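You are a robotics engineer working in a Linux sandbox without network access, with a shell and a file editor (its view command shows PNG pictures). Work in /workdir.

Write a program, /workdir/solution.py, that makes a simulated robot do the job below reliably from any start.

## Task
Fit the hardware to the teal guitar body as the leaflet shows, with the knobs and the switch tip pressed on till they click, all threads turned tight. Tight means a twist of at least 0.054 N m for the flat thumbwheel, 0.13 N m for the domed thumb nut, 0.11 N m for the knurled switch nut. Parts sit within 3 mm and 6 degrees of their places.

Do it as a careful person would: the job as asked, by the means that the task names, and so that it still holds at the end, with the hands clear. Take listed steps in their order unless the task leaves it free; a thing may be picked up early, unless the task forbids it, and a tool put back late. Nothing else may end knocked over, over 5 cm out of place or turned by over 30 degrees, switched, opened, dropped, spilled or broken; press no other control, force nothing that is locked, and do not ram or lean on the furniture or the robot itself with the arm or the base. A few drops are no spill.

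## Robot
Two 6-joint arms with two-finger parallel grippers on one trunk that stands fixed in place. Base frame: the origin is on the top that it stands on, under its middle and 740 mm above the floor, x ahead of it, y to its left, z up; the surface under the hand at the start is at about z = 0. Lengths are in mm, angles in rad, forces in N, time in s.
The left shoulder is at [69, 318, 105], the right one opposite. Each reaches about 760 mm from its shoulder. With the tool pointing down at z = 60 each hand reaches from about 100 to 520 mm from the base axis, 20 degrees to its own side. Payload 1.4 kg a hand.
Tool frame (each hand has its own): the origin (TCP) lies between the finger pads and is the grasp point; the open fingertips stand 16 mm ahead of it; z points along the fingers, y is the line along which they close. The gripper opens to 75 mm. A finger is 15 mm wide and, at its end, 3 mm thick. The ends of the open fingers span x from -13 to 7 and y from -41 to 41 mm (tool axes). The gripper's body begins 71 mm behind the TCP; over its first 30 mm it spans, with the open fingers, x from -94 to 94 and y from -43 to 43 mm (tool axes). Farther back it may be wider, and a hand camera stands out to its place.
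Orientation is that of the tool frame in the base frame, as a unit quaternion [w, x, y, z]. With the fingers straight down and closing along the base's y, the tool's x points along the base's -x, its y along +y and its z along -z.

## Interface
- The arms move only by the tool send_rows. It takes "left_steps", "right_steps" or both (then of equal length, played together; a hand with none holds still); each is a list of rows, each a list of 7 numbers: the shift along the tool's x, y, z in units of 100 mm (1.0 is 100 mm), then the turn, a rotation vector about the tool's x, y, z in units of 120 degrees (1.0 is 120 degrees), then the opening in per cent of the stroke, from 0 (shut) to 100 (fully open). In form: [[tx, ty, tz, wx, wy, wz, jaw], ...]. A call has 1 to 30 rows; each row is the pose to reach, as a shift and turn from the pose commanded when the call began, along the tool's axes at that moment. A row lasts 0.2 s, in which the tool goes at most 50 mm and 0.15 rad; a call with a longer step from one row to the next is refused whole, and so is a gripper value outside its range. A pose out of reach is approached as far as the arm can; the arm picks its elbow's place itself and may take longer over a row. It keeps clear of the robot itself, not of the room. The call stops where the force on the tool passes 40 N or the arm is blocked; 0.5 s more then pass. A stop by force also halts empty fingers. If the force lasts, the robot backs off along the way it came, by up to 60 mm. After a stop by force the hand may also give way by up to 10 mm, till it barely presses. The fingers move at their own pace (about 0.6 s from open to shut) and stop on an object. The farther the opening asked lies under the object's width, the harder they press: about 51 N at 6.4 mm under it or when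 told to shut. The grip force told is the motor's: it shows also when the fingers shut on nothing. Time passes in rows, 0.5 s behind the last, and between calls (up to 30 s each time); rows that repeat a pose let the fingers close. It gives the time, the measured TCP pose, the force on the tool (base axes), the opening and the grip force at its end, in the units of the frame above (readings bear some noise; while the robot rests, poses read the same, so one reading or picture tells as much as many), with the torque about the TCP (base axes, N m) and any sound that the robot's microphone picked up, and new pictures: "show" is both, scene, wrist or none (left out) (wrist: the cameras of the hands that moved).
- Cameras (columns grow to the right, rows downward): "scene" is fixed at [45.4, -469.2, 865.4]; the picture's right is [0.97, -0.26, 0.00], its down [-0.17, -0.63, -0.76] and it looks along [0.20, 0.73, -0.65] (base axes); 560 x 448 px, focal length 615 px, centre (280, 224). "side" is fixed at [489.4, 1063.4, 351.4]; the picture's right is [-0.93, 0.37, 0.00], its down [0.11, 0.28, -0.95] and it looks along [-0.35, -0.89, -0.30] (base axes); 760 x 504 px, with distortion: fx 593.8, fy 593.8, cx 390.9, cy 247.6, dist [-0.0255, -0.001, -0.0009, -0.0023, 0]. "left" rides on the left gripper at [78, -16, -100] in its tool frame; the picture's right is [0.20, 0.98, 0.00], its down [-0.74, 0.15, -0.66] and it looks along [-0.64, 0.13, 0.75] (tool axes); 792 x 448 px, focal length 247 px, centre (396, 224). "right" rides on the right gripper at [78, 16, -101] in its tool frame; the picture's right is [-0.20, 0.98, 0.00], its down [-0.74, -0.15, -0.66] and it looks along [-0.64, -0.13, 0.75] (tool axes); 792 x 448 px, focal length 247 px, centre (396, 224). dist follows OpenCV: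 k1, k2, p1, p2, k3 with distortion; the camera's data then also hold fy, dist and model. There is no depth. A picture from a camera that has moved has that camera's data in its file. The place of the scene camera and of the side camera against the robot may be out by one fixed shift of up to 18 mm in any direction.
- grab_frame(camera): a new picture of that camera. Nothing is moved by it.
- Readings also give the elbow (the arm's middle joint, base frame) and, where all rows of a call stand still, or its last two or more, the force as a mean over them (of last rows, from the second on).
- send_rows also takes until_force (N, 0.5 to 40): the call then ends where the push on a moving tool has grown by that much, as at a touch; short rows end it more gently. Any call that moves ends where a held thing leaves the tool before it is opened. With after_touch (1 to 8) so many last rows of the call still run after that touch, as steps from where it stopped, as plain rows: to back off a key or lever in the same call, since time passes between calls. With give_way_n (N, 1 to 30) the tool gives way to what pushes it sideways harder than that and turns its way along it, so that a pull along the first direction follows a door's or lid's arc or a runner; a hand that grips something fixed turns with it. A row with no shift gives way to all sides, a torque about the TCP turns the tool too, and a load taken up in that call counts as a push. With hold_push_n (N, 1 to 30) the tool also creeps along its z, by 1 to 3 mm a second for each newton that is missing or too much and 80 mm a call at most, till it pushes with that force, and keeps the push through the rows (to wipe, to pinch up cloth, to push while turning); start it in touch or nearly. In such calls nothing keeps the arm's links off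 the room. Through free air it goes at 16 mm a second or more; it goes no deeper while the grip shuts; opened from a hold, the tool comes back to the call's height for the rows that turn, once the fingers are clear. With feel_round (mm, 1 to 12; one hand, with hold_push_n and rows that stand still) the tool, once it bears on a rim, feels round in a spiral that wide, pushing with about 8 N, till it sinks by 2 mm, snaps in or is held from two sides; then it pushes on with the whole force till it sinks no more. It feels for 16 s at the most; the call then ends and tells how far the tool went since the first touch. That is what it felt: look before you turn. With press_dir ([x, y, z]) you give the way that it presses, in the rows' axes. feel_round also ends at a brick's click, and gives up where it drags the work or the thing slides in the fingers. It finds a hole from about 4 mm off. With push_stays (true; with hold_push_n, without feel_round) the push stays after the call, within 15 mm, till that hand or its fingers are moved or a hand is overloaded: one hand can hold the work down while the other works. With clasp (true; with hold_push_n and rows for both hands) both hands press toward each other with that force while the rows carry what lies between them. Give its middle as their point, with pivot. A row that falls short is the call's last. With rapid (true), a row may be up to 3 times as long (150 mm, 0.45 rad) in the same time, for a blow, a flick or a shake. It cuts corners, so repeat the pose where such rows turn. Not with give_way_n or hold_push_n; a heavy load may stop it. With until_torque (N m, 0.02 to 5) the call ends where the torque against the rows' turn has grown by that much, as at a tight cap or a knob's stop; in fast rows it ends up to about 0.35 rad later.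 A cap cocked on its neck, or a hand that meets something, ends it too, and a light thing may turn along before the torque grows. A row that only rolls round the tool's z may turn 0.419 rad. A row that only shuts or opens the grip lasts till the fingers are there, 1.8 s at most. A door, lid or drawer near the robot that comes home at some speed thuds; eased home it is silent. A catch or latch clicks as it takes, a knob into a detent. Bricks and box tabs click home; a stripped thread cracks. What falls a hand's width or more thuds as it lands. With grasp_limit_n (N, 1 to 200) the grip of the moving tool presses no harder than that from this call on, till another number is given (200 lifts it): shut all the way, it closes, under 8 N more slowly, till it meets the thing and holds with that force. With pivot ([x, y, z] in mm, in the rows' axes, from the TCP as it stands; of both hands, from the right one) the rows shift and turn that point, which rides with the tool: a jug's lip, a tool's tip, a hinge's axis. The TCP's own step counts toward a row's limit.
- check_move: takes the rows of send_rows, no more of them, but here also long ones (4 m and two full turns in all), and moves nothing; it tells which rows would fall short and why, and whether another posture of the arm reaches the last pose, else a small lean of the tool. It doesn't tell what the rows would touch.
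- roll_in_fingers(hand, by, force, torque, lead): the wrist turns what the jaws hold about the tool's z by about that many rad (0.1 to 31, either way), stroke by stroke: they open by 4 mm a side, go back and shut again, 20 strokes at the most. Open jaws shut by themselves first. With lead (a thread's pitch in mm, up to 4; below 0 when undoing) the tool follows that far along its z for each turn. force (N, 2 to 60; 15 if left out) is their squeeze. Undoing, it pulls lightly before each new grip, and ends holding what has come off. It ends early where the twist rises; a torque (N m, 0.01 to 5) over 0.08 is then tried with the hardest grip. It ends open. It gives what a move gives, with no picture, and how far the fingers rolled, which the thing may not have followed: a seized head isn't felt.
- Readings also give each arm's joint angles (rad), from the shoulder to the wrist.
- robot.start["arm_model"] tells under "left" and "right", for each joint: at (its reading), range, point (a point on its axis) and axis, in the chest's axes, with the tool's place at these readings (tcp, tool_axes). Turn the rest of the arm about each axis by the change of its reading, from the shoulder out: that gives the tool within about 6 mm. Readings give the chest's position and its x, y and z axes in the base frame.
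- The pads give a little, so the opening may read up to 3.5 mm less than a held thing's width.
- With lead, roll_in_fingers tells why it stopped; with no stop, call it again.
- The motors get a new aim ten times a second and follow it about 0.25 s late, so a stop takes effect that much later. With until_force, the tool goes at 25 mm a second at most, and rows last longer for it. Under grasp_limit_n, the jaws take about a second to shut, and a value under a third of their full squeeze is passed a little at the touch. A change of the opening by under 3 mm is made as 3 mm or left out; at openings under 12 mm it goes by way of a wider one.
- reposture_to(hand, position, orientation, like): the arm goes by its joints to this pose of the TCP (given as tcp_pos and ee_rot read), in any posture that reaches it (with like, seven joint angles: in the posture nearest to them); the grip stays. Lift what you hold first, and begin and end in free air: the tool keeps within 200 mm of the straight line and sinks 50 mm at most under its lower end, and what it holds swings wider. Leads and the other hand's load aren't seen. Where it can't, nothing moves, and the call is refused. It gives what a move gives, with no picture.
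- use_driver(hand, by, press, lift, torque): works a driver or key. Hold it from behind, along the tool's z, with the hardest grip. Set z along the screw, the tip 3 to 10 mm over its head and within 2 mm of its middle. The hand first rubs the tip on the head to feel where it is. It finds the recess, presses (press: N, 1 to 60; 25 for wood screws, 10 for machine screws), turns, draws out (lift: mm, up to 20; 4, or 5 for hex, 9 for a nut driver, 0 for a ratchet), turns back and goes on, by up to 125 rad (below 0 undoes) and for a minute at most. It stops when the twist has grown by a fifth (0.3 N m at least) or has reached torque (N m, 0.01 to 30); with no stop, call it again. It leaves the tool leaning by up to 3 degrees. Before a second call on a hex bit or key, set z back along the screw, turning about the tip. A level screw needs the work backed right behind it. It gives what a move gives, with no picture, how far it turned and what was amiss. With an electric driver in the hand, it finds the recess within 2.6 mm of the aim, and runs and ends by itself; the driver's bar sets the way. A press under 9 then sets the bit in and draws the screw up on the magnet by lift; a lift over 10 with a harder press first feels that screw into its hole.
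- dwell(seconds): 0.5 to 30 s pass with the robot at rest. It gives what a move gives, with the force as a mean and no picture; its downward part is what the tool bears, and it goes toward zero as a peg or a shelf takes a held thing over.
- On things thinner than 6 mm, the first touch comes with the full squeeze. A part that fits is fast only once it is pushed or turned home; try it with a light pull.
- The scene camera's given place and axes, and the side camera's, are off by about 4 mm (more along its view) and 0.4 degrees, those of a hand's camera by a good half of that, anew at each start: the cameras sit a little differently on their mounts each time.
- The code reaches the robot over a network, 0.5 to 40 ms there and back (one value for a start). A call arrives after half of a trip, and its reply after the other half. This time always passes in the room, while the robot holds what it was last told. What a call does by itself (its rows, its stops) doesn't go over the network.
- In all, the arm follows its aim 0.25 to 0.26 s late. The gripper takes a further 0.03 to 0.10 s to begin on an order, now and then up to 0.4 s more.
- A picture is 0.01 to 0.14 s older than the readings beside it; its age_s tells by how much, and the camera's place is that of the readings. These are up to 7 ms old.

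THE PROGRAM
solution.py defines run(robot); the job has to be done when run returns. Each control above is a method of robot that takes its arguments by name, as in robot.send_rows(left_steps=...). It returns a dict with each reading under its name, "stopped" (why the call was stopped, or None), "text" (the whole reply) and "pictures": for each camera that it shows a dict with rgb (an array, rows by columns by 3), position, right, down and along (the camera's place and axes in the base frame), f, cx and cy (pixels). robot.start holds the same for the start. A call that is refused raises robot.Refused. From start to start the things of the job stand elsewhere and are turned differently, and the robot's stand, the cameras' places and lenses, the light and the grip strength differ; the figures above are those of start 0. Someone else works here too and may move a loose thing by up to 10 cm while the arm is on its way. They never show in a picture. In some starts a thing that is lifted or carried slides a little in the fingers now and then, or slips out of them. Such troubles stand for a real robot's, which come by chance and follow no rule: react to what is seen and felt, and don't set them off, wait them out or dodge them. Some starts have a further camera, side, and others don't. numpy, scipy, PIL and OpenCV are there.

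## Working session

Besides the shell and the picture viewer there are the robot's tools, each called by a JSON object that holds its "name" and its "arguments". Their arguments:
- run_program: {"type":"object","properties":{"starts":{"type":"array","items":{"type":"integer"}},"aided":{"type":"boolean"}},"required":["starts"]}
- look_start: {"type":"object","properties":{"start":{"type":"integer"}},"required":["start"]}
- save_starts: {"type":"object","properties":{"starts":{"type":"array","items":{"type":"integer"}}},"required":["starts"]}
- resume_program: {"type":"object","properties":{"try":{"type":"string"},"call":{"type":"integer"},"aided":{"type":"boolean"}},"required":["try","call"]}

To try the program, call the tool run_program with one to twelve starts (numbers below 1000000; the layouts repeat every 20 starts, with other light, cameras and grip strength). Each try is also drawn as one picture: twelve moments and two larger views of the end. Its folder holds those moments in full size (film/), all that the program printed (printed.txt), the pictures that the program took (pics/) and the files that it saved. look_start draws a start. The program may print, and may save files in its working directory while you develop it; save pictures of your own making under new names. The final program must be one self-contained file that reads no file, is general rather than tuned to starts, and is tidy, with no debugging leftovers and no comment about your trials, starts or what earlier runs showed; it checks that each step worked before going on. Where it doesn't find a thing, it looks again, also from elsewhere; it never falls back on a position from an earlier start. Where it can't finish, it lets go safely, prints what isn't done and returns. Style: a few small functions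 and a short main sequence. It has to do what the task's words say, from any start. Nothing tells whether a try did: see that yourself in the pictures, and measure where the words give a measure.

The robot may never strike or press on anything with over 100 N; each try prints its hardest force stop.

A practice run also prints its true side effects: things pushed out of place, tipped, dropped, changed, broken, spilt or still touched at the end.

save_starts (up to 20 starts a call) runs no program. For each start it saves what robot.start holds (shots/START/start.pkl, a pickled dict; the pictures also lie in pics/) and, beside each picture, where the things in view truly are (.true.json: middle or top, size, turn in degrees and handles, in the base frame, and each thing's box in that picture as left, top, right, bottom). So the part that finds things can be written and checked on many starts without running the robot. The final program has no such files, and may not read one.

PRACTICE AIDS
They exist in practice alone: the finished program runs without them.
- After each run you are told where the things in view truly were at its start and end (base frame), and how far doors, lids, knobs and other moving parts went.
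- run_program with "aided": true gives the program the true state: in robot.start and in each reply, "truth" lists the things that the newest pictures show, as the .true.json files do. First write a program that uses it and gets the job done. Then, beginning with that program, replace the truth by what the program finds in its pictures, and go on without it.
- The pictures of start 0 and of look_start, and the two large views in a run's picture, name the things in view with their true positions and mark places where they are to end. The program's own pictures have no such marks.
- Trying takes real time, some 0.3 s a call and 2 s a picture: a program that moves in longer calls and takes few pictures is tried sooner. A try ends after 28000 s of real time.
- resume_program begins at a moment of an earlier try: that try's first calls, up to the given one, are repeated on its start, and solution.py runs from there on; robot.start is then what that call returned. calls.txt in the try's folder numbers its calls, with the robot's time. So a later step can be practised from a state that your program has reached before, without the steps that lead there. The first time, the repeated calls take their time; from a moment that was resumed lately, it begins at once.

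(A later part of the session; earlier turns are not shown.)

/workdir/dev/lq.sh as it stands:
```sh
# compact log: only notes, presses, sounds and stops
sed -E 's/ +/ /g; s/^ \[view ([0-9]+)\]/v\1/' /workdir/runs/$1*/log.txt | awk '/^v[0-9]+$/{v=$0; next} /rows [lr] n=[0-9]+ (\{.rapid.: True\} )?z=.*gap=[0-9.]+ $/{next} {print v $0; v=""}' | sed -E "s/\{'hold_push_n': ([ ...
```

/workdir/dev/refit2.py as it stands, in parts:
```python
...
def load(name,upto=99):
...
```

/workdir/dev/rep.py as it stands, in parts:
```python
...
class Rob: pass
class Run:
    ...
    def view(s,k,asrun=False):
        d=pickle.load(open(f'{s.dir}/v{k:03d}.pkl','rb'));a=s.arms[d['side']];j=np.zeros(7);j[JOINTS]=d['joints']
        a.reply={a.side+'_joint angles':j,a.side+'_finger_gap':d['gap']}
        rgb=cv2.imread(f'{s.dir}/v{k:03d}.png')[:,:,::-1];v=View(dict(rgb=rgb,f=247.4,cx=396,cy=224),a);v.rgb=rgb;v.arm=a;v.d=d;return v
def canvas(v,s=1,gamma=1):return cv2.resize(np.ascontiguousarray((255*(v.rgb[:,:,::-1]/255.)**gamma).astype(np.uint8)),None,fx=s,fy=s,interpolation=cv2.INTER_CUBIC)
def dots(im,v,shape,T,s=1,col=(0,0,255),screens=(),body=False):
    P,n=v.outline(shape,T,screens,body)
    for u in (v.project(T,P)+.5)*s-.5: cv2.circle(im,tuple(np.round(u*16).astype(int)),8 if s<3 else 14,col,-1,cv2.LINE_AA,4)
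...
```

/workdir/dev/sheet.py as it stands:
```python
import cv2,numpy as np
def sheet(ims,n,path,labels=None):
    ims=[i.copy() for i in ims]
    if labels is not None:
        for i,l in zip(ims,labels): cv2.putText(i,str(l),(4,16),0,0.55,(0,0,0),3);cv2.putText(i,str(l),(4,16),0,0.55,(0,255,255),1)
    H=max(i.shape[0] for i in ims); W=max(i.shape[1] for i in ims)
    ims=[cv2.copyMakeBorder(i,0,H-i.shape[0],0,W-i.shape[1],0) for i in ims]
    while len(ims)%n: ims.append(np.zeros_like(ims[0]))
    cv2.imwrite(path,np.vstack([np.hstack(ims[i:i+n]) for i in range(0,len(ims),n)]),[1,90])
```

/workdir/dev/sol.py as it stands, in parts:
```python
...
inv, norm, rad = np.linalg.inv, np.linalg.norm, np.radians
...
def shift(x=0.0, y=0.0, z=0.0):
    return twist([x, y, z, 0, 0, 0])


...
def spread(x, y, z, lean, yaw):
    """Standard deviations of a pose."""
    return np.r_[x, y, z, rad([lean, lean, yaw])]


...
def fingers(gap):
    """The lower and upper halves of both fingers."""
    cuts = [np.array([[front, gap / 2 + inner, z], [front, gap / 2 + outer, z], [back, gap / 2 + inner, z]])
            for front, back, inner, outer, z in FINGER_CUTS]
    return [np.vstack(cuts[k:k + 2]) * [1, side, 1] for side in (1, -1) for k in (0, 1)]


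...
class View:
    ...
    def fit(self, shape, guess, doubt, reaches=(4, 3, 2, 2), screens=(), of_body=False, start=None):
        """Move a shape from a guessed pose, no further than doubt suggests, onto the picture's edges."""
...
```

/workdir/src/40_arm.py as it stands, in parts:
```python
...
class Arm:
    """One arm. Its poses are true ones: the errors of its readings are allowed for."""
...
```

```bash
cd /workdir/dev; bash sm.sh 036_start84; grep -n "CHECKPOINT" /tmp/036_start84.txt | head -20
```

```text
40:64 0 jack plate r0 . . AT(0.7 0.5 -0.2) AT(-0.4 -0.0 -8.9) sits 0.96@-11.9 
77:130 1 gold pickup r0 . . AT(0.8 0.1 -6.5) sits 0.94@-11.7 
107:187 2 black pickup r0 . . AT(0.1 -0.0 -9.1) sits 0.82@-13.0 
137:268 3 washer r0 . . AT(0.3 0.0 5.7) sits 0.84@0.9 
166:323 4 thumbwheel l0 . AT(0.4 0.1 20.9) [190 the thumbwheel came off] l0 sits 0.06@12.4 sits 0.34@14.8 sits 0.07@11.2 v85 dropped [(array([306.36, -10.42, 43.72, 0. , 0. , -0.03]), np.float64(0.91))] [202 the thumbwheel is not on its place] l0 . . [216 the thumbwheel slid in the fingers] l0 . AT(-0.8 0.2 20.9) [242 the thumbwheel came off] l0 sits 0.18@5.8 sits 0.27@12.7 sits 0.18@12.7 v102 dropped [(array([288.15, -6.74, 43.58, 0. , 0. , 0. ]), np.float64(0.95))] [254 the thumbwheel is not on its place] l0 . [265 the thumbwheel slid in the fingers] l0 . AT(0.9 0.3 20.9) [291 the thumbwheel came off] l0 sits 0.08@12.2 sits 0.12@16.3 sits 0.24@24.6 v118 dropped [(array([317.4 , -9.2 , 43.79, 0. , 0. , -0.01]), np.float64(0.77))] v119 dropped [(array([317.4 , -9.2 , 43.79, 0. , 0. , -0.01]), np.float64(0.77)), (array([317.92, -1 v120 dropped [(array([317.4 , -9.2 , 43.79, 0. , 0. , -0.01]), np.float64(0.77)), (array([317.92, -1 v121 dropped [(array([317.4 , -9.2 , 43.79, 0. , 0. , -0.01]), np.float64(0.77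)), (array([317.92, -1 v122 dropped [(array([317.4 , -9.2 , 43.79, 0. , 0. , -0.01]), np.float64(0.77)), (array([317.92, -1 [307 the thumbwheel is not on its place]
40:CHECKPOINT 64 0 jack plate 
54:CHECKPOINT 106 0 jack plate held
77:CHECKPOINT 130 1 gold pickup 
90:CHECKPOINT 171 1 gold pickup held
107:CHECKPOINT 187 2 black pickup 
120:CHECKPOINT 252 2 black pickup held
137:CHECKPOINT 268 3 washer 
149:CHECKPOINT 307 3 washer held
166:CHECKPOINT 323 4 thumbwheel 
173:CHECKPOINT 337 4 thumbwheel held
224:CHECKPOINT 426 4 thumbwheel held
261:CHECKPOINT 470 4 thumbwheel held
273:CHECKPOINT 494 4 thumbwheel held
```

```bash
cd /workdir/dev; sed -n 166,262p /tmp/036_start84.txt | cut -c1-330; cat vw.py; cat ov.py
```

```text
CHECKPOINT 323 4 thumbwheel 
 arm left 0
v74 spot [291.82 389.27 -2.16 -0.01 0.01 -0.01] score 0.78 moved [-2.45 -2.39] 0
 #333 t=379.2 rows l n=5 push3 z=18.3 Fz=3.8 gap=34.7 
v75 part [291.55 388.22 -1.04 -0. 0. -33.3 ] like 0.86
 landed True [0.98 0.42]
v76 held [-0.98 0. -0.03] [-0.74 -0.24 -0.03 0. -0.17 0. ] like 0.67 sup 0.80
CHECKPOINT 337 4 thumbwheel held
 ease 0.23849549787109003 60
v77 body [350.69 -39.84 42.41 0.57 0.08 -1.03] edges 323 sup 0.81
 held [-0.74 -0.24 -0.03] [-0.58 -0.41 -0.03 0. -0.17 0. ] like 0.63 sup 0.91
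v78 body [350.32 -40.78 42.62 0.36 0.11 -1.12] edges 342 sup 0.80
 held [-0.58 -0.41 -0.03] [-0.54 -0.58 -0.03 0. -0.17 0. ] like 0.56 sup 0.85
v79 body [350.67 -40.77 41.98 0.4 0.1 -1.16] edges 332 sup 0.80
 held [-0.58 -0.41 -0.03] [-0.56 -0.57 -0.03 0. -0.17 0. ] like 0.66 sup 0.84
 off [-0.3 -0.11 1.34 -0.08 -0.16 0.22]
 #348 t=391.9 rows l n=4 push4 z=83.2 Fz=4.0 gap=19.8 
v80 body [348.9 -41.5 41.98 0.43 0.11 -1.33] edges 323 sup 0.80
 AT [0. 0.] [ 0.36 0.13 20.92] in hand [-0.3 0.25 -0. ]
 #350 t=394.4 rows l n=9 push5 z=83.0 Fz=5.9 gap=19.8 
 at [ 0.6 -0.29 21.07]
v81 body [347.96 -42.13 43.15 0.7 -0.19 -1.65] edges 343 sup 0.81
 off [ 0.84 1.83 -4.88]
 off [ 0.2 -1.06 -0.56]
TROUBLE the thumbwheel came off
 arm left 0
v82 body [351.3 -40.4 43.01 0.34 -0.18 -1.2 ] edges 345 sup 0.83
 sits [[-0.05 0.02 0.06 0.03 0.06 0.01 -0. -0.09 -0.03 0.01]
 [ 1.53 4.71 6.08 10.76 12.42 15.64 16.24 19.38 22.22 24.25]]
v83 body [349.47 -40.7 43.28 0.18 0.01 -1.16] edges 482 sup 0.81
 sits [[ 0.09 0.11 0.1 0.23 0.29 0.34 0.32 0.2 0.14 -0.03]
 [ 1.64 4.08 7. 10.1 11.96 14.77 16.16 20.01 21.08 24.19]]
v84 body [348.3 -40.13 43.79 0.08 0.08 -1.41] edges 363 sup 0.78
 sits [[-0.01 -0.07 -0.06 0.07 0.03 0.03 -0. -0.06 -0.06 -0.06]
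 [ 1.28 4.89 6.1 11.25 13.29 14.38 15.52 20.1 21.18 24.37]]
v85 dropped [(array([306.36, -10.42, 43.72, 0. , 0. , -0.03]), np.float64(0.91))]
TROUBLE the thumbwheel is not on its place
 arm left 0
 cpu 1.0
 cpu 0.7
v86 spot [304.75 -9.76 43.29 -0.01 0. 0. ] score 0.89 moved [-1.61 0.66] 0
 #378 t=426.7 rows r n=5 push3 z=60.1 Fz=3.3 gap=35.0 
v87 part [304.23 -9.65 44.99 -0. 0. -0.03] like 0.79
 landed True [ 1.77 -0.39]
 #387 t=434.0 rows r n=6 push3 z=17.8 Fz=5.9 gap=19.5 
v88 spot [150.07 -2.65 -1.54 0. 0. 0.01] score 0.93 moved [ 0.93 -4.47] 0
 #400 t=451.4 rows l n=5 push3 z=20.0 Fz=3.8 gap=35.0 
v89 part [149.23 -1.65 0.61 0. -0. 120. ] like 0.72
 landed True [2.46 0.8 ]
v90 held [-2.46 0. -0.02] [-2.44 -0.22 -0.02 0. 0.03 -0. ] like 0.43 sup 0.79
TROUBLE the thumbwheel slid in the fingers
 #411 t=461.2 rows l n=6 push3 z=14.0 Fz=3.2 gap=19.5 
 arm left 0
v91 spot [209.57 162.52 -0.82 0. 0.01 -0.14] score 0.86 moved [0.74 1.91] 0
 #422 t=473.7 rows l n=5 push3 z=17.1 Fz=3.3 gap=34.4 
v92 part [ 210.11 161.03 -1.22 -0. 0. -150. ] like 0.82
 landed True [-2.11 1.21]
v93 held [ 2.13 0. -0.07] [ 2.28 -0.23 -0.07 0. -0.26 -0. ] like 0.89 sup 0.93
CHECKPOINT 426 4 thumbwheel held
 ease 0.24100205296144872 60
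v94 body [349.56 -40.67 41.56 0.5 0.12 -1.29] edges 327 sup 0.83
 held [ 2.28 -0.23 -0.07] [ 2.11 -0.29 -0.07 0. -0.26 -0. ] like 0.51 sup 0.77
v95 body [348.97 -40.59 41.55 0.51 0.23 -1.31] edges 343 sup 0.80
 held [ 2.11 -0.29 -0.07] [ 2.17 -0.42 -0.07 0. -0.26 -0. ] like 0.54 sup 0.83
v96 body [349.71 -40.61 41.86 0.47 0.16 -1.15] edges 328 sup 0.79
 held [ 2.11 -0.29 -0.07] [ 2.38 -0.45 -0.07 0. -0.26 -0. ] like 0.59 sup 0.78
 off [-0.71 0.19 -0.09 0.07 -0.23 -0.02]
 #437 t=487.6 rows l n=4 push4 z=83.0 Fz=3.6 gap=19.5 
v97 body [349.81 -40.93 41.97 0.41 0.11 -1.17] edges 321 sup 0.81
 AT [0. 0.] [-0.76 0.2 20.88] in hand [ 0.21 -0.76 -0. ]
 #439 t=490.1 rows l n=9 push5 z=82.8 Fz=6.1 gap=19.5 
 at [-1.15 -0.45 20.84]
v98 body [347.8 -42.34 42.34 0.72 -0.14 -1.56] edges 339 sup 0.79
 off [ 1.11 1.27 -5.05]
 off [-0.28 0.54 -3.24]
 off [-1.35 0.08 -3.54]
TROUBLE the thumbwheel came off
 arm left 0
v99 body [351.15 -39.82 43.31 0.28 -0.07 -1.13] edges 339 sup 0.81
 sits [[-0. 0.11 0.18 0.13 0.11 0.1 0.03 -0.11 -0.04 0.02]
 [ 1.73 4.2 5.81 10.27 12.68 13.62 16.23 19.62 22.26 24.67]]
v100 body [349.58 -39.73 42.64 0.23 0.12 -1.13] edges 480 sup 0.80
 sits [[ 0.15 0.06 0.12 0.19 0.27 0.25 0.24 0.1 0.04 0. ]
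 [ 0.53 4.33 7.4 9.08 12.71 15. 15.95 20.12 21.77 23.87]]
v101 body [347.84 -39.99 43.22 0.13 0.12 -1.47] edges 381 sup 0.81
 sits [[ 0.14 0.09 0.11 0.16 0.18 0.17 0.16 0.09 0.04 0.04]
 [ 1.54 4.95 7.28 10.47 12.72 14.5 16.04 19.87 21.63 24.22]]
v102 dropped [(array([288.15, -6.74, 43.58, 0. , 0. , 0. ]), np.float64(0.95))]
TROUBLE the thumbwheel is not on its place
 arm left 0
v103 spot [287.47 -8.68 43.16 0.01 -0. 0.07] score 0.95 moved [-0.68 -1.94] 0
 #466 t=517.7 rows l n=5 push3 z=59.6 Fz=3.7 gap=35.0 
v104 part [285.97 -10.75 42.36 -0. 0. 0. ] like 0.96
 landed True [-1.72 0.66]
v105 held [ 1.72 0. -0.05] [ 1.7 -0.28 -0.05 0. -0.07 0. ] like 0.63 sup 0.80
CHECKPOINT 470 4 thumbwheel held
 ease 0.24059386721684928 60
from rep import *
# usage: vw.py run k1 k2 ... : crops round the fingertips
R=Run(sys.argv[1]);ims=[];ks=[int(k) for k in sys.argv[2:]]
for k in ks:
    v=R.view(k);im=canvas(v,2,.75);u=v.project(inv(v.arm.mount),[0,0,0])*2
    ims.append(cv2.getRectSubPix(im,(300,260),(float(u[0]),float(u[1])+20)))
sheet(ims,min(5,len(ks)),'../view/a.jpg',[str(k) for k in ks])
from rep import *
# usage: ov.py run nfitted k... : overlay of fingers, load and body
R=Run(sys.argv[1]);nf=int(sys.argv[2]);ims=[];ks=[int(k) for k in sys.argv[3:]]
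KN={k.name:k for k in KINDS}
txt=open(R.dir+'/log.txt').read()
for k in ks:
    v=R.view(k);S=3;im=canvas(v,S,.75);a=v.arm
    m=re.search(r'\[view %d\]\n\s+body \[(.*?)\]'%k,txt)
    if m:
        x=np.array(m.group(1).split(),float);B=inv(v.camera)@twist(x/[1,1,1,57.296,57.296,57.296])
        dots(im,v,CAVITIES+PEGS,B,S,(0,255,255),[apply(s.pose(s.seat),s.kind.volume()) for s in LEAFLET[:nf]],True)
    v.hidden[:]=0;v.hidden[270:]=1
    dots(im,v,fingers(v.gap),inv(a.mount),S,(0,255,0))
    v=R.view(k)
    if v.d['load']:dots(im,v,KN[v.d['load'][0]].shape,inv(a.mount)@v.d['load'][1],S)
    u=v.project(inv(a.mount),[0,0,0])*S
    ims.append(cv2.getRectSubPix(im,(400,330),(float(u[0]),float(u[1])+20)))
sheet(ims,min(4,len(ks)),'../view/a.jpg',[str(k) for k in ks])
```

```bash
cd /workdir/dev; python3 ov.py 036_start84 4 77 79 80 81 94 96 97 98
```

```text
(no output)
```

View /workdir/view/a.jpg

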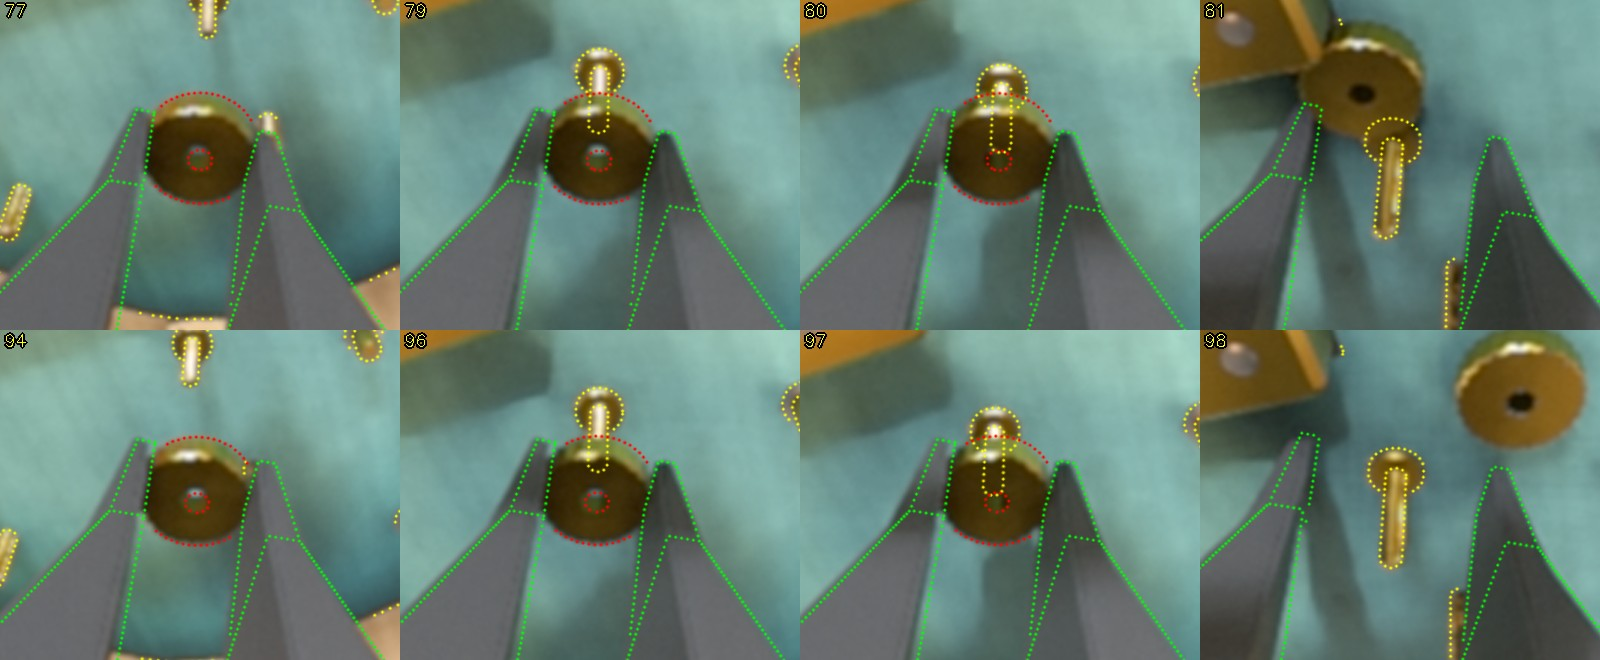

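```bash
cd /workdir/dev; for r in 036_start113 036_start115 036_start81 036_start82 036_start99 033_start83 033_start94; do echo == $r; bash sm.sh $r | sed 's/\. //g; s/sits [0-9.]*@/s/g' | cut -c1-420; done; cat rep.py
```

```text
== 036_start113

39:63 0 jack plate l0 [54 the jack plate slid in the fingers] l0 AT(-0.1 0.4 -8.5) s-13.8 
78:125 1 gold pickup l0 AT(-0.0 0.4 -8.6) s-12.7 
103:157 2 black pickup r0 AT(0.9 0.4 -6.0) s-13.0 
133:214 3 washer r0 AT(0.5 0.6 6.4) s-0.6 
163:268 4 thumbwheel l0 AT(-0.3 0.4 14.4) tight@1089 s2.7 
218:337 5 thumbwheel l0 AT(-0.5 0.2 13.9) tight@1090 s2.6 
273:403 6 ring l0 AT(-0.3 1.5 0.8) s0.9 
295:431 7 ring r0 AT(-0.8 0.5 3.1) s0.5 
324:485 8 switch nut r12.0 moved-12,13 v122 dropped [(array([80.18, 61.74, 1.82, 0, 0, 0.03]), np.float64(0.95))] [337 the switch nut is no longer where it was] r12.0 AT(-0.1 0.7 10.0) pull(9.45>9.46) tight@2069 s5.2 
417:624 9 tailpiece l0 v146 dropped [(array([629.37, 449.89, 2.73, 0, 0, 96.66]), np.float64(0.94))] [422 the tailpiece is no longer where it was] l0 v148 dropped [(array([624.73, 445.68, 2.08, 0, 0, 96.55]), np.float64(0.95))] [427 the tailpiece is no longer where it was] l0 AT(-0.2 0.5 13.8) s2.4 
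461:708 10 bridge l0 [476 the bridge slid in the fingers] l0 AT(-0.6 0.9 13.8) s7.5 
501:770 11 switch tip r0 [506 the switch tip is out of reach] r0 AT(0.2 -0.0 24.0) snap s17.4 
545:3510 12 domed nut l0 AT(0.4 -0.1 20.2) pull(19.1>19.12) tight@2056 s15.2 
620:3603 13 domed nut l0 AT(0.8 -0.3 20.4) pull(19.61>19.62) tight@2063 s15.1 
697:3698 14 orange knob l0 AT(-0.0 -0.0 3.4) snap s1.6 
730:3732 15 orange knob l0 AT(-0.5 0.3 5.3) snap s1.2 
761:3769 16 black knob l0 AT(-0.3 0.2 4.8) snap s0.8 
790:3801 17 black knob l0 AT(0.0 -0.2 4.9) snap s1.0
== 036_start115

38:65 0 jack plate l0 v33 dropped [(array([368.35, 624.77, 2.39, 0, 0, 91.11]), np.float64(0.82))] [46 the fingers missed the jack plate] l0 AT(-0.5 0.6 -0.7) AT(0.3 -0.7 -0.3) AT(0.5 -0.1 -0.4) AT(-1.5 -0.3 -0.3) AT(0.3 -0.8 -0.5) AT(0.4 0.3 -0.6) AT(0.1 -0.5 -0.6) AT(-0.8 -0.3 -0.7) AT(-0.1 -0.1 -0.8) [135 the jack plate does not go on] l0 AT(-1.2 0.1 -0.7) AT(-0.8 -1.4 -0.8) AT(0.1 -0.6 -0.7) AT(-0.5 -0.2 -7.7) s-
185:273 1 gold pickup l0 AT(1.3 -0.4 -7.1) s-12.6 
210:305 2 black pickup l0 AT(-0.2 -0.8 -5.7) s-13.2 
235:337 3 washer l0 AT(0.8 -0.2 5.3) s0.8 
259:366 4 thumbwheel l0 AT(0.5 -0.6 14.8) tight@1093 s2.3 
311:428 5 thumbwheel l0 AT(0.8 0.2 20.4) tight@1089 s2.1 
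365:493 6 ring l0 AT(0.7 -0.5 3.2) s1.6 
389:522 7 ring l0 AT(-0.1 -1.0 4.6) s1.1 
413:552 8 switch nut l0 AT(0.4 0.0 9.6) pull(9.76>9.92) tight@2065 s4.6 
489:646 9 tailpiece l0 AT(0.8 0.1 13.8) s2.8 
519:699 10 bridge l0 AT(0.7 0.5 16.7) s8.7 
545:729 11 switch tip l0 v194 dropped [] v195 dropped [] v196 dropped [(array([102.46, 238.15, 2.61, 0, 0, 0.02]), np.float64(0.93))] [558 the robot is in the way of its left hand] l0 AT(-0.4 -0.7 26.7) AT(-0.2 0.7 23.7) snap s17.7 
602:1443 12 domed nut l0 AT(0.4 0.5 20.2) pull(19.78>19.79) tight@2049 s15.3 
673:1531 13 domed nut l0 AT(0.2 -0.1 20.6) pull(19.8>19.88) tight@2070 s15.7 
747:1622 14 orange knob l0 AT(0.4 -0.1 6.2) snap s1.5 
776:1657 15 orange knob l0 AT(1.3 -1.3 12.3) AT(0.7 -0.2 5.0) snap s1.3 
815:1699 16 black knob l0 AT(-0.1 -0.5 6.2) snap s1.0 
844:1731 17 black knob l0 AT(0.5 0.2 5.4) snap s1.2
== 036_start81

41:64 0 jack plate l0 AT(-0.6 -0.3 0.2) AT(-0.9 -0.1 0.2) AT(-0.5 -1.0 0.4) AT(-0.2 -0.2 0.2) AT(-0.6 -0.2 0.1) AT(0.4 -0.1 -8.0) s-11.5 
107:142 1 gold pickup l0 AT(-0.7 -0.6 -9.8) s-11.9 
132:174 2 black pickup r0 AT(0.1 -0.3 -6.1) s-12.8 
162:234 3 washer r0 AT(0.1 -0.4 3.2) s0.8 
192:288 4 thumbwheel l0 AT(0.5 -0.2 16.6) tight@1087 s2.2 
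247:356 5 thumbwheel l0 v98 dropped [] v99 dropped [] v100 dropped [] v101 dropped [] v102 dropped [(array([137.51, 248.51, 1.97, 0, 0, 0.03]), np.float64(0.93))] [259 the thumbwheel is no longer where it was] l0 AT(0.3 0.3 15.1) tight@1091 s2.0 
320:556 6 ring l0 AT(0.1 0.3 1.2) s1.4 
342:584 7 ring r0 AT(-1.2 -0.3 3.0) s0.6 
371:638 8 switch nut r0 [380 the left hand stopped in row 4 (left hand): the held thing l] v139 dropped [(array([153, -4.18, 0.43, 0, 0, 0.01]), np.float64(0.98))] r0 AT(0.1 0.1 9.8) pull(8.84>8.6) tight@2064 s5.0 
453:753 9 tailpiece l0 AT(0.2 -0.6 15.7) s2.4 
479:785 10 bridge l0 AT(0.3 0.2 12.7) s8.5 
503:815 11 switch tip r0 AT(0.1 0.1 23.9) snap s17.0 
534:852 12 domed nut l0 AT(-0.0 -0.1 21.2) pull(20.13>20.23) tight@2067 s16.0 
611:953 13 domed nut l0 [631 the domed nut slid in the fingers] l0 AT(0.1 0.0 21.2) pull(20.39>20.4) tight@2076 s15.7 
707:1212 14 orange knob l0 AT(0.2 -0.1 4.0) snap s1.5 
745:1303 15 orange knob l0 AT(0.1 0.2 4.7) snap s1.4 
774:1335 16 black knob l0 AT(-0.1 -0.1 3.9) snap s1.2 
803:1367 17 black knob l0 AT(0.3 0.1 3.6) snap s0.8
== 036_start82

42:64 0 jack plate r0 moved9,5 AT(0.9 -1.0 0.3) AT(-0.6 -0.9 0.3) AT(-0.1 -0.5 0.1) AT(-0.8 0.6 0.2) AT(0.3 -0.8 0.1) AT(0.7 0.3 -0.1) AT(0.1 -0.3 -7.8) s-11.9 
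125:179 1 gold pickup r0 noland AT(0.8 0.0 -7.5) s-12.9 
155:218 2 black pickup r0 AT(0.6 -0.2 -8.2) s-10.7 
185:281 3 washer r0 AT(0.6 0.3 3.7) s1.0 
209:310 4 thumbwheel l0 AT(-0.3 -0.4 16.4) tight@1090 s2.3 
266:378 5 thumbwheel r0 [289 the thumbwheel slid in the fingers] r0 [301 the thumbwheel slid in the fingers] r0 AT(0.5 -0.5 15.6) tight@1085 s3.0 
353:660 6 ring r0 AT(-0.1 -0.1 3.4) s1.2 
382:715 7 ring r0 AT(1.0 0.4 2.6) s1.2 
411:769 8 switch nut r0 AT(-0.4 -0.3 10.4) pull(10.43>10.52) tight@2063 s5.1 
493:887 9 tailpiece r0 AT(-0.2 0.1 14.4) s1.7 
523:942 10 bridge r0 AT(-0.1 0.3 18.8) s8.9 
555:998 11 switch tip r0 [571 the switch tip slid in the fingers] r0 AT(1.0 0.2 28.1) AT(-0.2 1.0 21.9) snap s16.1 
607:1071 12 domed nut l0 AT(0.5 -0.1 20.5) pull(19.71>19.75) tight@2069 s15.4 
687:1174 13 domed nut r0 AT(0.3 2.0 23.4) AT(0.2 -0.8 21.4) pull(20.69>20.71) tight@2078 s15.9 
768:1276 14 orange knob l0 AT(0.3 -0.4 4.6) snap s1.7 
799:1310 15 orange knob l0 AT(0.5 -0.1 4.3) snap s1.5 
830:1348 16 black knob l0 AT(-0.1 -0.7 4.3) snap s0.9 
865:1384 17 black knob l0 AT(0.2 -1.3 11.6) AT(-0.3 0.1 4.3) snap s0.6
== 036_start99

39:66 0 jack plate l0 AT(-0.3 -0.8 -0.1) AT(-0.2 -0.5 -0.2) AT(-0.1 0.2 -8.2) s-12.7 
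79:116 1 gold pickup l0 AT(1.1 0.0 -5.8) s-12.2 
104:148 2 black pickup l0 AT(-0.0 -0.8 -7.0) s-13.3 
129:180 3 washer l0 AT(0.4 -1.0 11.0) AT(-0.2 1.2 2.1) s1.8 
161:218 4 thumbwheel l0 AT(-0.8 0.4 13.1) tight@1088 s2.5 
215:282 5 thumbwheel l0 AT(-0.5 0.4 13.4) tight@1088 s2.2 
269:347 6 ring l0 AT(-0.7 1.1 3.3) s1.0 
293:376 7 ring l0 AT(-0.6 -0.2 3.2) s0.8 
317:406 8 switch nut l12.0 AT(1.1 0.6 10.2) pull(9.9>9.89) tight@2055 s5.3 
396:501 9 tailpiece l0 AT(0.3 -0.0 12.6) s2.2 
425:555 10 bridge l0 AT(2.5 0.0 24.3) AT(-0.7 0.7 14.6) s7.0 
457:593 11 switch tip l0 AT(-0.3 0.5 21.3) snap s17.6 
486:625 12 domed nut l0 AT(-0.4 -0.0 20.8) pull(20.22>20.25) tight@2068 s15.2 
557:713 13 domed nut l0 AT(0.1 -2.3 23.0) AT(-0.6 -0.3 20.7) pull(19.92>20.) tight@2066 s15.2 
643:817 14 orange knob l0 AT(-0.3 -0.4 6.0) snap s1.3 
672:849 15 orange knob l0 AT(-0.1 0.1 4.5) snap s1.2 
701:881 16 black knob l0 AT(0.4 0.5 5.6) snap s1.4 
732:914 17 black knob l0 AT(2.7 0.8 12.4) AT(1.0 -0.3 12.5) AT(-2.4 -0.8 12.5) AT(-0.9 -0.7 7.0) snap s0.4
== 033_start83

36:57 0 jack plate l0 AT(-0.8 0.5 -0.4) AT(-0.3 0.1 -7.8) s-13.7 
70:98 1 gold pickup l0 v40 dropped [(array([267.49, 385.07, 0.89, 0, 0, 100.56]), np.float64(0.94)), (array([269.31, 37 [73 the gold pickup is no longer where it was] l0 [85 the gold pickup slid in the fingers] l0 AT(0.5 0.5 -7.7) s-11.9 
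111:166 2 black pickup r0 AT(0.3 0.7 -5.8) s-13.3 
194:275 3 washer r0 AT(0.2 -0.0 4.9) s-0.6 
223:329 4 thumbwheel l0 AT(-0.1 0.3 14.7) tight@1087 s2.4 
274:391 5 thumbwheel l0 AT(-0.2 0.2 15.1) tight@1087 s2.3 
332:461 6 ring l0 AT(-0.5 0.1 2.3) s0.6 
356:491 7 ring r0 AT(0.3 0.3 3.3) s0.5 
385:545 8 switch nut r12.0 AT(-0.1 1.5 9.7) pull(9.19>9.19) [444 the right hand stopped in row 1 (right hand): the force on t] r12.0 s7.0 tight@726 s5.2 
481:683 9 tailpiece l0 AT(-0.9 0.6 12.1) s1.7 
512:738 10 bridge l0 AT(-0.6 0.5 14.8) s9.0 
536:768 11 switch tip r0 AT(-0.0 -0.4 23.4) snap s16.7 
578:828 12 domed nut l0 AT(0.5 -0.1 20.4) pull(19.47>19.53) tight@2062 s15.5 
651:919 13 domed nut l0 AT(0.6 -0.2 20.5) pull(19.77>19.84) tight@2068 s15.3 
801:1101 14 orange knob l0 AT(0.4 0.4 3.7) snap s2.5 
876:1193 15 orange knob l0 AT(0.1 -0.2 3.9) snap s1.7 
909:1228 16 black knob l0 AT(0.0 -0.6 6.6) snap s1.2 
942:1262 17 black knob l0 AT(-0.1 0.4 5.4) snap s1.8
== 033_start94

37:59 0 jack plate r0 AT(0.5 -0.1 -0.8) AT(1.8 -2.1 0.3) AT(0.7 0.0 -0.8) AT(0.4 -0.1 -0.8) AT(0.5 -1.6 0.2) AT(-0.0 0.1 -8.8) s-10.8 
106:158 1 gold pickup r0 AT(1.5 0.2 -6.0) s-11.8 
137:214 2 black pickup r0 AT(0.6 0.5 -7.7) s-12.3 
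162:246 3 washer r0 AT(0.3 0.2 3.2) s0.6 
191:300 4 thumbwheel l0 AT(-0.8 -0.6 13.9) tight@1088 s2.2 
250:372 5 thumbwheel r0 AT(1.6 0.3 23.6) AT(-0.1 0.7 18.4) tight@1088 s2.9 
323:473 6 ring r0 AT(1.5 -0.4 13.7) AT(1.0 -0.5 2.8) s1.5 
362:537 7 ring r0 AT(1.2 0.2 2.7) s1.0 
392:591 8 switch nut r0 AT(0.2 0.1 10.1) pull(9.6>9.93) tight@2063 s5.0 
470:705 9 tailpiece r0 AT(0.2 1.0 17.8) s1.6 
505:768 10 bridge r0 AT(0.6 0.6 19.1) s8.8 
534:822 11 switch tip r0 AT(-0.0 0.5 23.7) snap s17.0 
592:900 12 domed nut l0 AT(-0.1 0.0 20.5) pull(19.66>19.66) tight@2080 s15.5 
670:998 13 domed nut r0 AT(0.6 -0.4 20.7) pull(20.09>20.14) tight@2068 s15.3 
749:1112 14 orange knob l0 AT(-0.7 -1.1 12.4) AT(-0.6 -0.1 6.6) snap s1.3 
791:1158 15 orange knob l0 AT(0.7 -0.8 6.8) snap s1.5 
828:1196 16 black knob l0 AT(-0.2 -1.1 7.7) snap s0.7 
863:1232 17 black knob l0 AT(0.4 0.3 3.3) snap s1.9
from sol import *
from sheet import sheet
import pickle,glob,time,sys,re
np.set_printoptions(precision=2,suppress=True,linewidth=200)
def show(T): return untwist(T)*[1,1,1,57.296,57.296,57.296]
class Rob: pass
class Run:
    def __init__(s,name):
        s.dir=glob.glob(f'../runs/{name}*')[0];r=Rob();r.start=pickle.load(open(s.dir+'/start.pkl','rb'));s.arms={h:Arm(r,h) for h in('left','right')}
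        try:
            s.body,cal,s.ncal=pickle.load(open(s.dir+'/cal.pkl','rb'))
            for a,(e,m) in zip(s.arms.values(),cal):a.errors,a.mount=e,m
        except FileNotFoundError: pass
        s.n=len(glob.glob(s.dir+'/v*.png'))
    def view(s,k,asrun=False):
        d=pickle.load(open(f'{s.dir}/v{k:03d}.pkl','rb'));a=s.arms[d['side']];j=np.zeros(7);j[JOINTS]=d['joints']
        a.reply={a.side+'_joint angles':j,a.side+'_finger_gap':d['gap']}
        rgb=cv2.imread(f'{s.dir}/v{k:03d}.png')[:,:,::-1];v=View(dict(rgb=rgb,f=247.4,cx=396,cy=224),a);v.rgb=rgb;v.arm=a;v.d=d;return v
def canvas(v,s=1,gamma=1):return cv2.resize(np.ascontiguousarray((255*(v.rgb[:,:,::-1]/255.)**gamma).astype(np.uint8)),None,fx=s,fy=s,interpolation=cv2.INTER_CUBIC)
def dots(im,v,shape,T,s=1,col=(0,0,255),screens=(),body=False):
    P,n=v.outline(shape,T,screens,body)
    for u in (v.project(T,P)+.5)*s-.5: cv2.circle(im,tuple(np.round(u*16).astype(int)),8 if s<3 else 14,col,-1,cv2.LINE_AA,4)
import json
NAMES={'open black pickup':'black pickup','cream pickup ring':'ring','covered gold pickup':'gold pickup','saddle bridge':'bridge','tailpiece':'tailpiece','jack plate':'jack plate','cream switch washer':'washer','flat thumbwheel':'thumbwheel','domed thumb nut':'domed nut','black knob':'black knob','orange knob':'orange knob'}
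def truth(start):
    out={}
    for f in glob.glob(f'../shots/{start%20}/pics/*.true.json'):
        for t in json.load(open(f))['things']:
            if t['name'] in NAMES: out[(t['name'],*t['centre'])]=(NAMES[t['name']],shift(*t['centre'][:2])@turn(t['yaw']+(90 if t['size'][1]>t['size'][0]+5 else 0)),t['size'][2])
    return list(out.values())
SURV=[f'012_start{s}' for s in(21,22,24,25,27,28,29,30)]+['011_start3','011_start6']
def startof(R):return int(R.dir.split('start')[-1])
```

```bash
cd /workdir/dev; cat > m1.py <<'E'
from rep import *
for name in sys.argv[1:]:
    R=Run(name)
    r=Rob();r.start=pickle.load(open(R.dir+'/start.pkl','rb'))
    for side in ('left','right'):
        a0=Arm(r,side);a=R.arms[side]
        out=[]
        for k in range(1,R.ncal+1):
            v=R.view(k)
            if v.arm.side!=side: continue
            v.hidden[:]=0;v.hidden[270:]=1
            f=v.fit(fingers(v.gap),inv(a0.mount),spread(3,3,3,.01,.01),(8,6,4,3,2,2))
            out.append([*inv(f.pose)[:3,3],f.support,f.edges,v.gap])
        out=np.array(out)
        print(name,side,'given',a0.mount[:3,3],'seated',a.mount[:3,3],'sd',out[:,:3].std(0),'sup',out[:,3].mean().round(2),'gap',out[:,5].mean().round(2),'f',r.start['pictures'][side]['f'])
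E
python3 m1.py 036_start84 036_start113 036_start115 036_start81 036_start82 036_start99 033_start83 033_start94
```

```text
036_start84 left given [-78.49 -16.36 116.85] seated [-77.68 -13.94 117.43] sd [1.81 1.22 2.73] sup 0.57 gap 75.0 f 247.4
036_start84 right given [-78.53  14.81 116.98] seated [-78.9   13.46 114.92] sd [0.04 0.02 0.15] sup 0.75 gap 75.0 f 247.4
036_start113 left given [-78.16 -16.13 116.76] seated [-76.61 -15.09 112.57] sd [0.02 0.01 0.06] sup 0.75 gap 75.0 f 247.4
036_start113 right given [-79.02  15.13 116.66] seated [-80.92  16.92 117.25] sd [0.05 0.02 0.09] sup 0.73 gap 75.0 f 247.4
036_start115 left given [-77.94 -16.03 116.4 ] seated [-74.52 -14.3  112.51] sd [0.02 0.01 0.04] sup 0.75 gap 75.1 f 247.4
036_start115 right given [-77.13  16.87 116.62] seated [-78.77  14.69 118.69] sd [0.01 0.01 0.06] sup 0.75 gap 75.1 f 247.4
036_start81 left given [-78.65 -15.44 116.91] seated [-77.23 -15.86 115.51] sd [0.05 0.05 0.21] sup 0.74 gap 75.0 f 247.4
036_start81 right given [-78.88  14.95 117.09] seated [-76.78  17.5  114.16] sd [0.05 0.02 0.12] sup 0.72 gap 75.0 f 247.4
036_start82 left given [-78.12 -16.22 116.45] seated [-78.9  -15.39 117.37] sd [0.04 0.01 0.07] sup 0.74 gap 74.9 f 247.4
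036_start82 right given [-77.32  17.03 116.88] seated [-78.18  16.54 117.15] sd [0.03 0.01 0.14] sup 0.74 gap 74.9 f 247.4
036_start99 left given [-77.9  -16.14 116.62] seated [-78.93 -15.4  116.89] sd [0.04 0.01 0.06] sup 0.76 gap 74.9 f 247.4
036_start99 right given [-79.42  16.9  116.83] seated [-77.74  15.74 116.03] sd [0.02 0.01 0.05] sup 0.75 gap 74.9 f 247.4
033_start83 left given [-78.35 -16.49 116.46] seated [-77.6  -15.29 116.06] sd [0.03 0.02 0.07] sup 0.74 gap 75.1 f 247.4
033_start83 right given [-78.25  15.11 116.55] seated [-79.1   14.72 120.64] sd [0.04 0.02 0.1 ] sup 0.76 gap 75.1 f 247.4
033_start94 left given [-78.18 -16.29 116.09] seated [-79.41 -12.66 117.54] sd [0.02 0.01 0.06] sup 0.76 gap 75.0 f 247.4
033_start94 right given [-77.95  16.89 116.16] seated [-82.52  14.57 120.54] sd [0.05 0.02 0.1 ] sup 0.75 gap 75.0 f 247.4
```

```bash
cd /workdir/dev; cat > m2.py <<'E'
from rep import *
R=Run(sys.argv[1]);side=sys.argv[2]
r=Rob();r.start=pickle.load(open(R.dir+'/start.pkl','rb'));a0=Arm(r,side);ims=[]
for k in range(1,R.ncal+1):
    v=R.view(k)
    if v.arm.side!=side: continue
    v.hidden[:]=0;v.hidden[270:]=1
    f=v.fit(fingers(v.gap),inv(a0.mount),spread(3,3,3,.01,.01),(8,6,4,3,2,2))
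    print(k,inv(f.pose)[:3,3],round(f.support,2),f.edges)
    im=canvas(v,2,.75);dots(im,v,fingers(v.gap),f.pose,2,(0,255,0));ims.append(im[330:620,480:1120])
    t=time.time();fs=[v.fit(fingers(v.gap),inv(a0.mount),spread(3,3,3,.01,.01),(8,6,4,3,2,2),start=inv(a0.mount)@shift(*s)) for s in itertools.product((-3,3),repeat=3)]
    print('    ',[(*inv(f.pose)[:3,3].round(1).tolist(),f.edges) for f in fs],round(time.time()-t,2))
sheet(ims,3,'../view/a.jpg')
E
python3 m2.py 036_start84 left
```

```text
1 [-75.96 -12.77 114.56] 0.75 216
     [(-76.0, -12.8, 114.6, 215), (-76.0, -12.8, 114.6, 215), (-72.5, -16.5, 115.4, 89), (-77.5, -17.8, 116.0, 18), (-76.0, -12.8, 114.5, 215), (-76.0, -12.8, 114.6, 215), (-79.8, -15.4, 120.6, 97), (-80.5, -17.5, 117.6, 56)] 0.19
8 [-79.64 -15.34 120.07] 0.33 90
     [(-75.9, -12.8, 114.4, 214), (-75.9, -12.8, 114.4, 215), (-77.1, -15.6, 124.2, 110), (-77.8, -19.9, 116.7, 24), (-75.9, -12.8, 114.4, 215), (-80.6, -12.7, 109.1, 75), (-82.1, -17.0, 124.0, 85), (-82.2, -19.2, 119.0, 54)] 0.21
9 [-76.04 -12.8  114.72] 0.76 222
     [(-76.0, -12.8, 114.7, 222), (-76.0, -12.8, 114.7, 222), (-77.5, -15.7, 125.2, 104), (-76.0, -18.8, 114.5, 21), (-76.0, -12.8, 114.7, 222), (-76.0, -12.8, 114.7, 222), (-81.1, -16.3, 122.7, 93), (-81.3, -18.5, 117.6, 52)] 0.2
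10 [-79.31 -15.05 119.86] 0.38 104
     [(-76.0, -12.8, 114.7, 206), (-76.0, -12.8, 114.7, 206), (-74.0, -17.1, 120.4, 87), (-76.5, -18.1, 117.9, 41), (-76.0, -12.8, 114.7, 206), (-76.0, -12.8, 114.7, 205), (-81.6, -16.6, 123.5, 98), (-81.2, -18.4, 117.7, 64)] 0.21
11 [-79.94 -15.41 120.76] 0.36 100
     [(-76.0, -12.7, 114.7, 212), (-76.0, -12.7, 114.7, 213), (-74.3, -19.8, 117.1, 51), (-77.5, -19.4, 112.6, 71), (-76.0, -12.7, 114.7, 212), (-76.0, -12.7, 114.7, 213), (-81.4, -18.5, 117.6, 70), (-80.4, -19.6, 112.1, 63)] 0.21
12 [-76.   -12.81 114.7 ] 0.72 210
     [(-76.0, -12.8, 114.7, 210), (-76.0, -12.8, 114.7, 210), (-75.6, -16.0, 121.4, 89), (-81.2, -18.0, 119.0, 56), (-76.0, -12.8, 114.7, 210), (-76.0, -12.8, 114.7, 210), (-80.2, -15.7, 121.2, 97), (-81.3, -18.3, 118.4, 61)] 0.18
13 [-75.97 -12.83 115.01] 0.71 206
     [(-76.0, -12.8, 115.0, 205), (-76.0, -12.8, 115.0, 205), (-75.8, -15.5, 120.8, 75), (-81.0, -18.1, 118.7, 52), (-76.0, -12.8, 115.0, 205), (-76.0, -12.8, 115.0, 206), (-81.5, -16.7, 123.8, 81), (-82.4, -19.6, 119.4, 50)] 0.22
```

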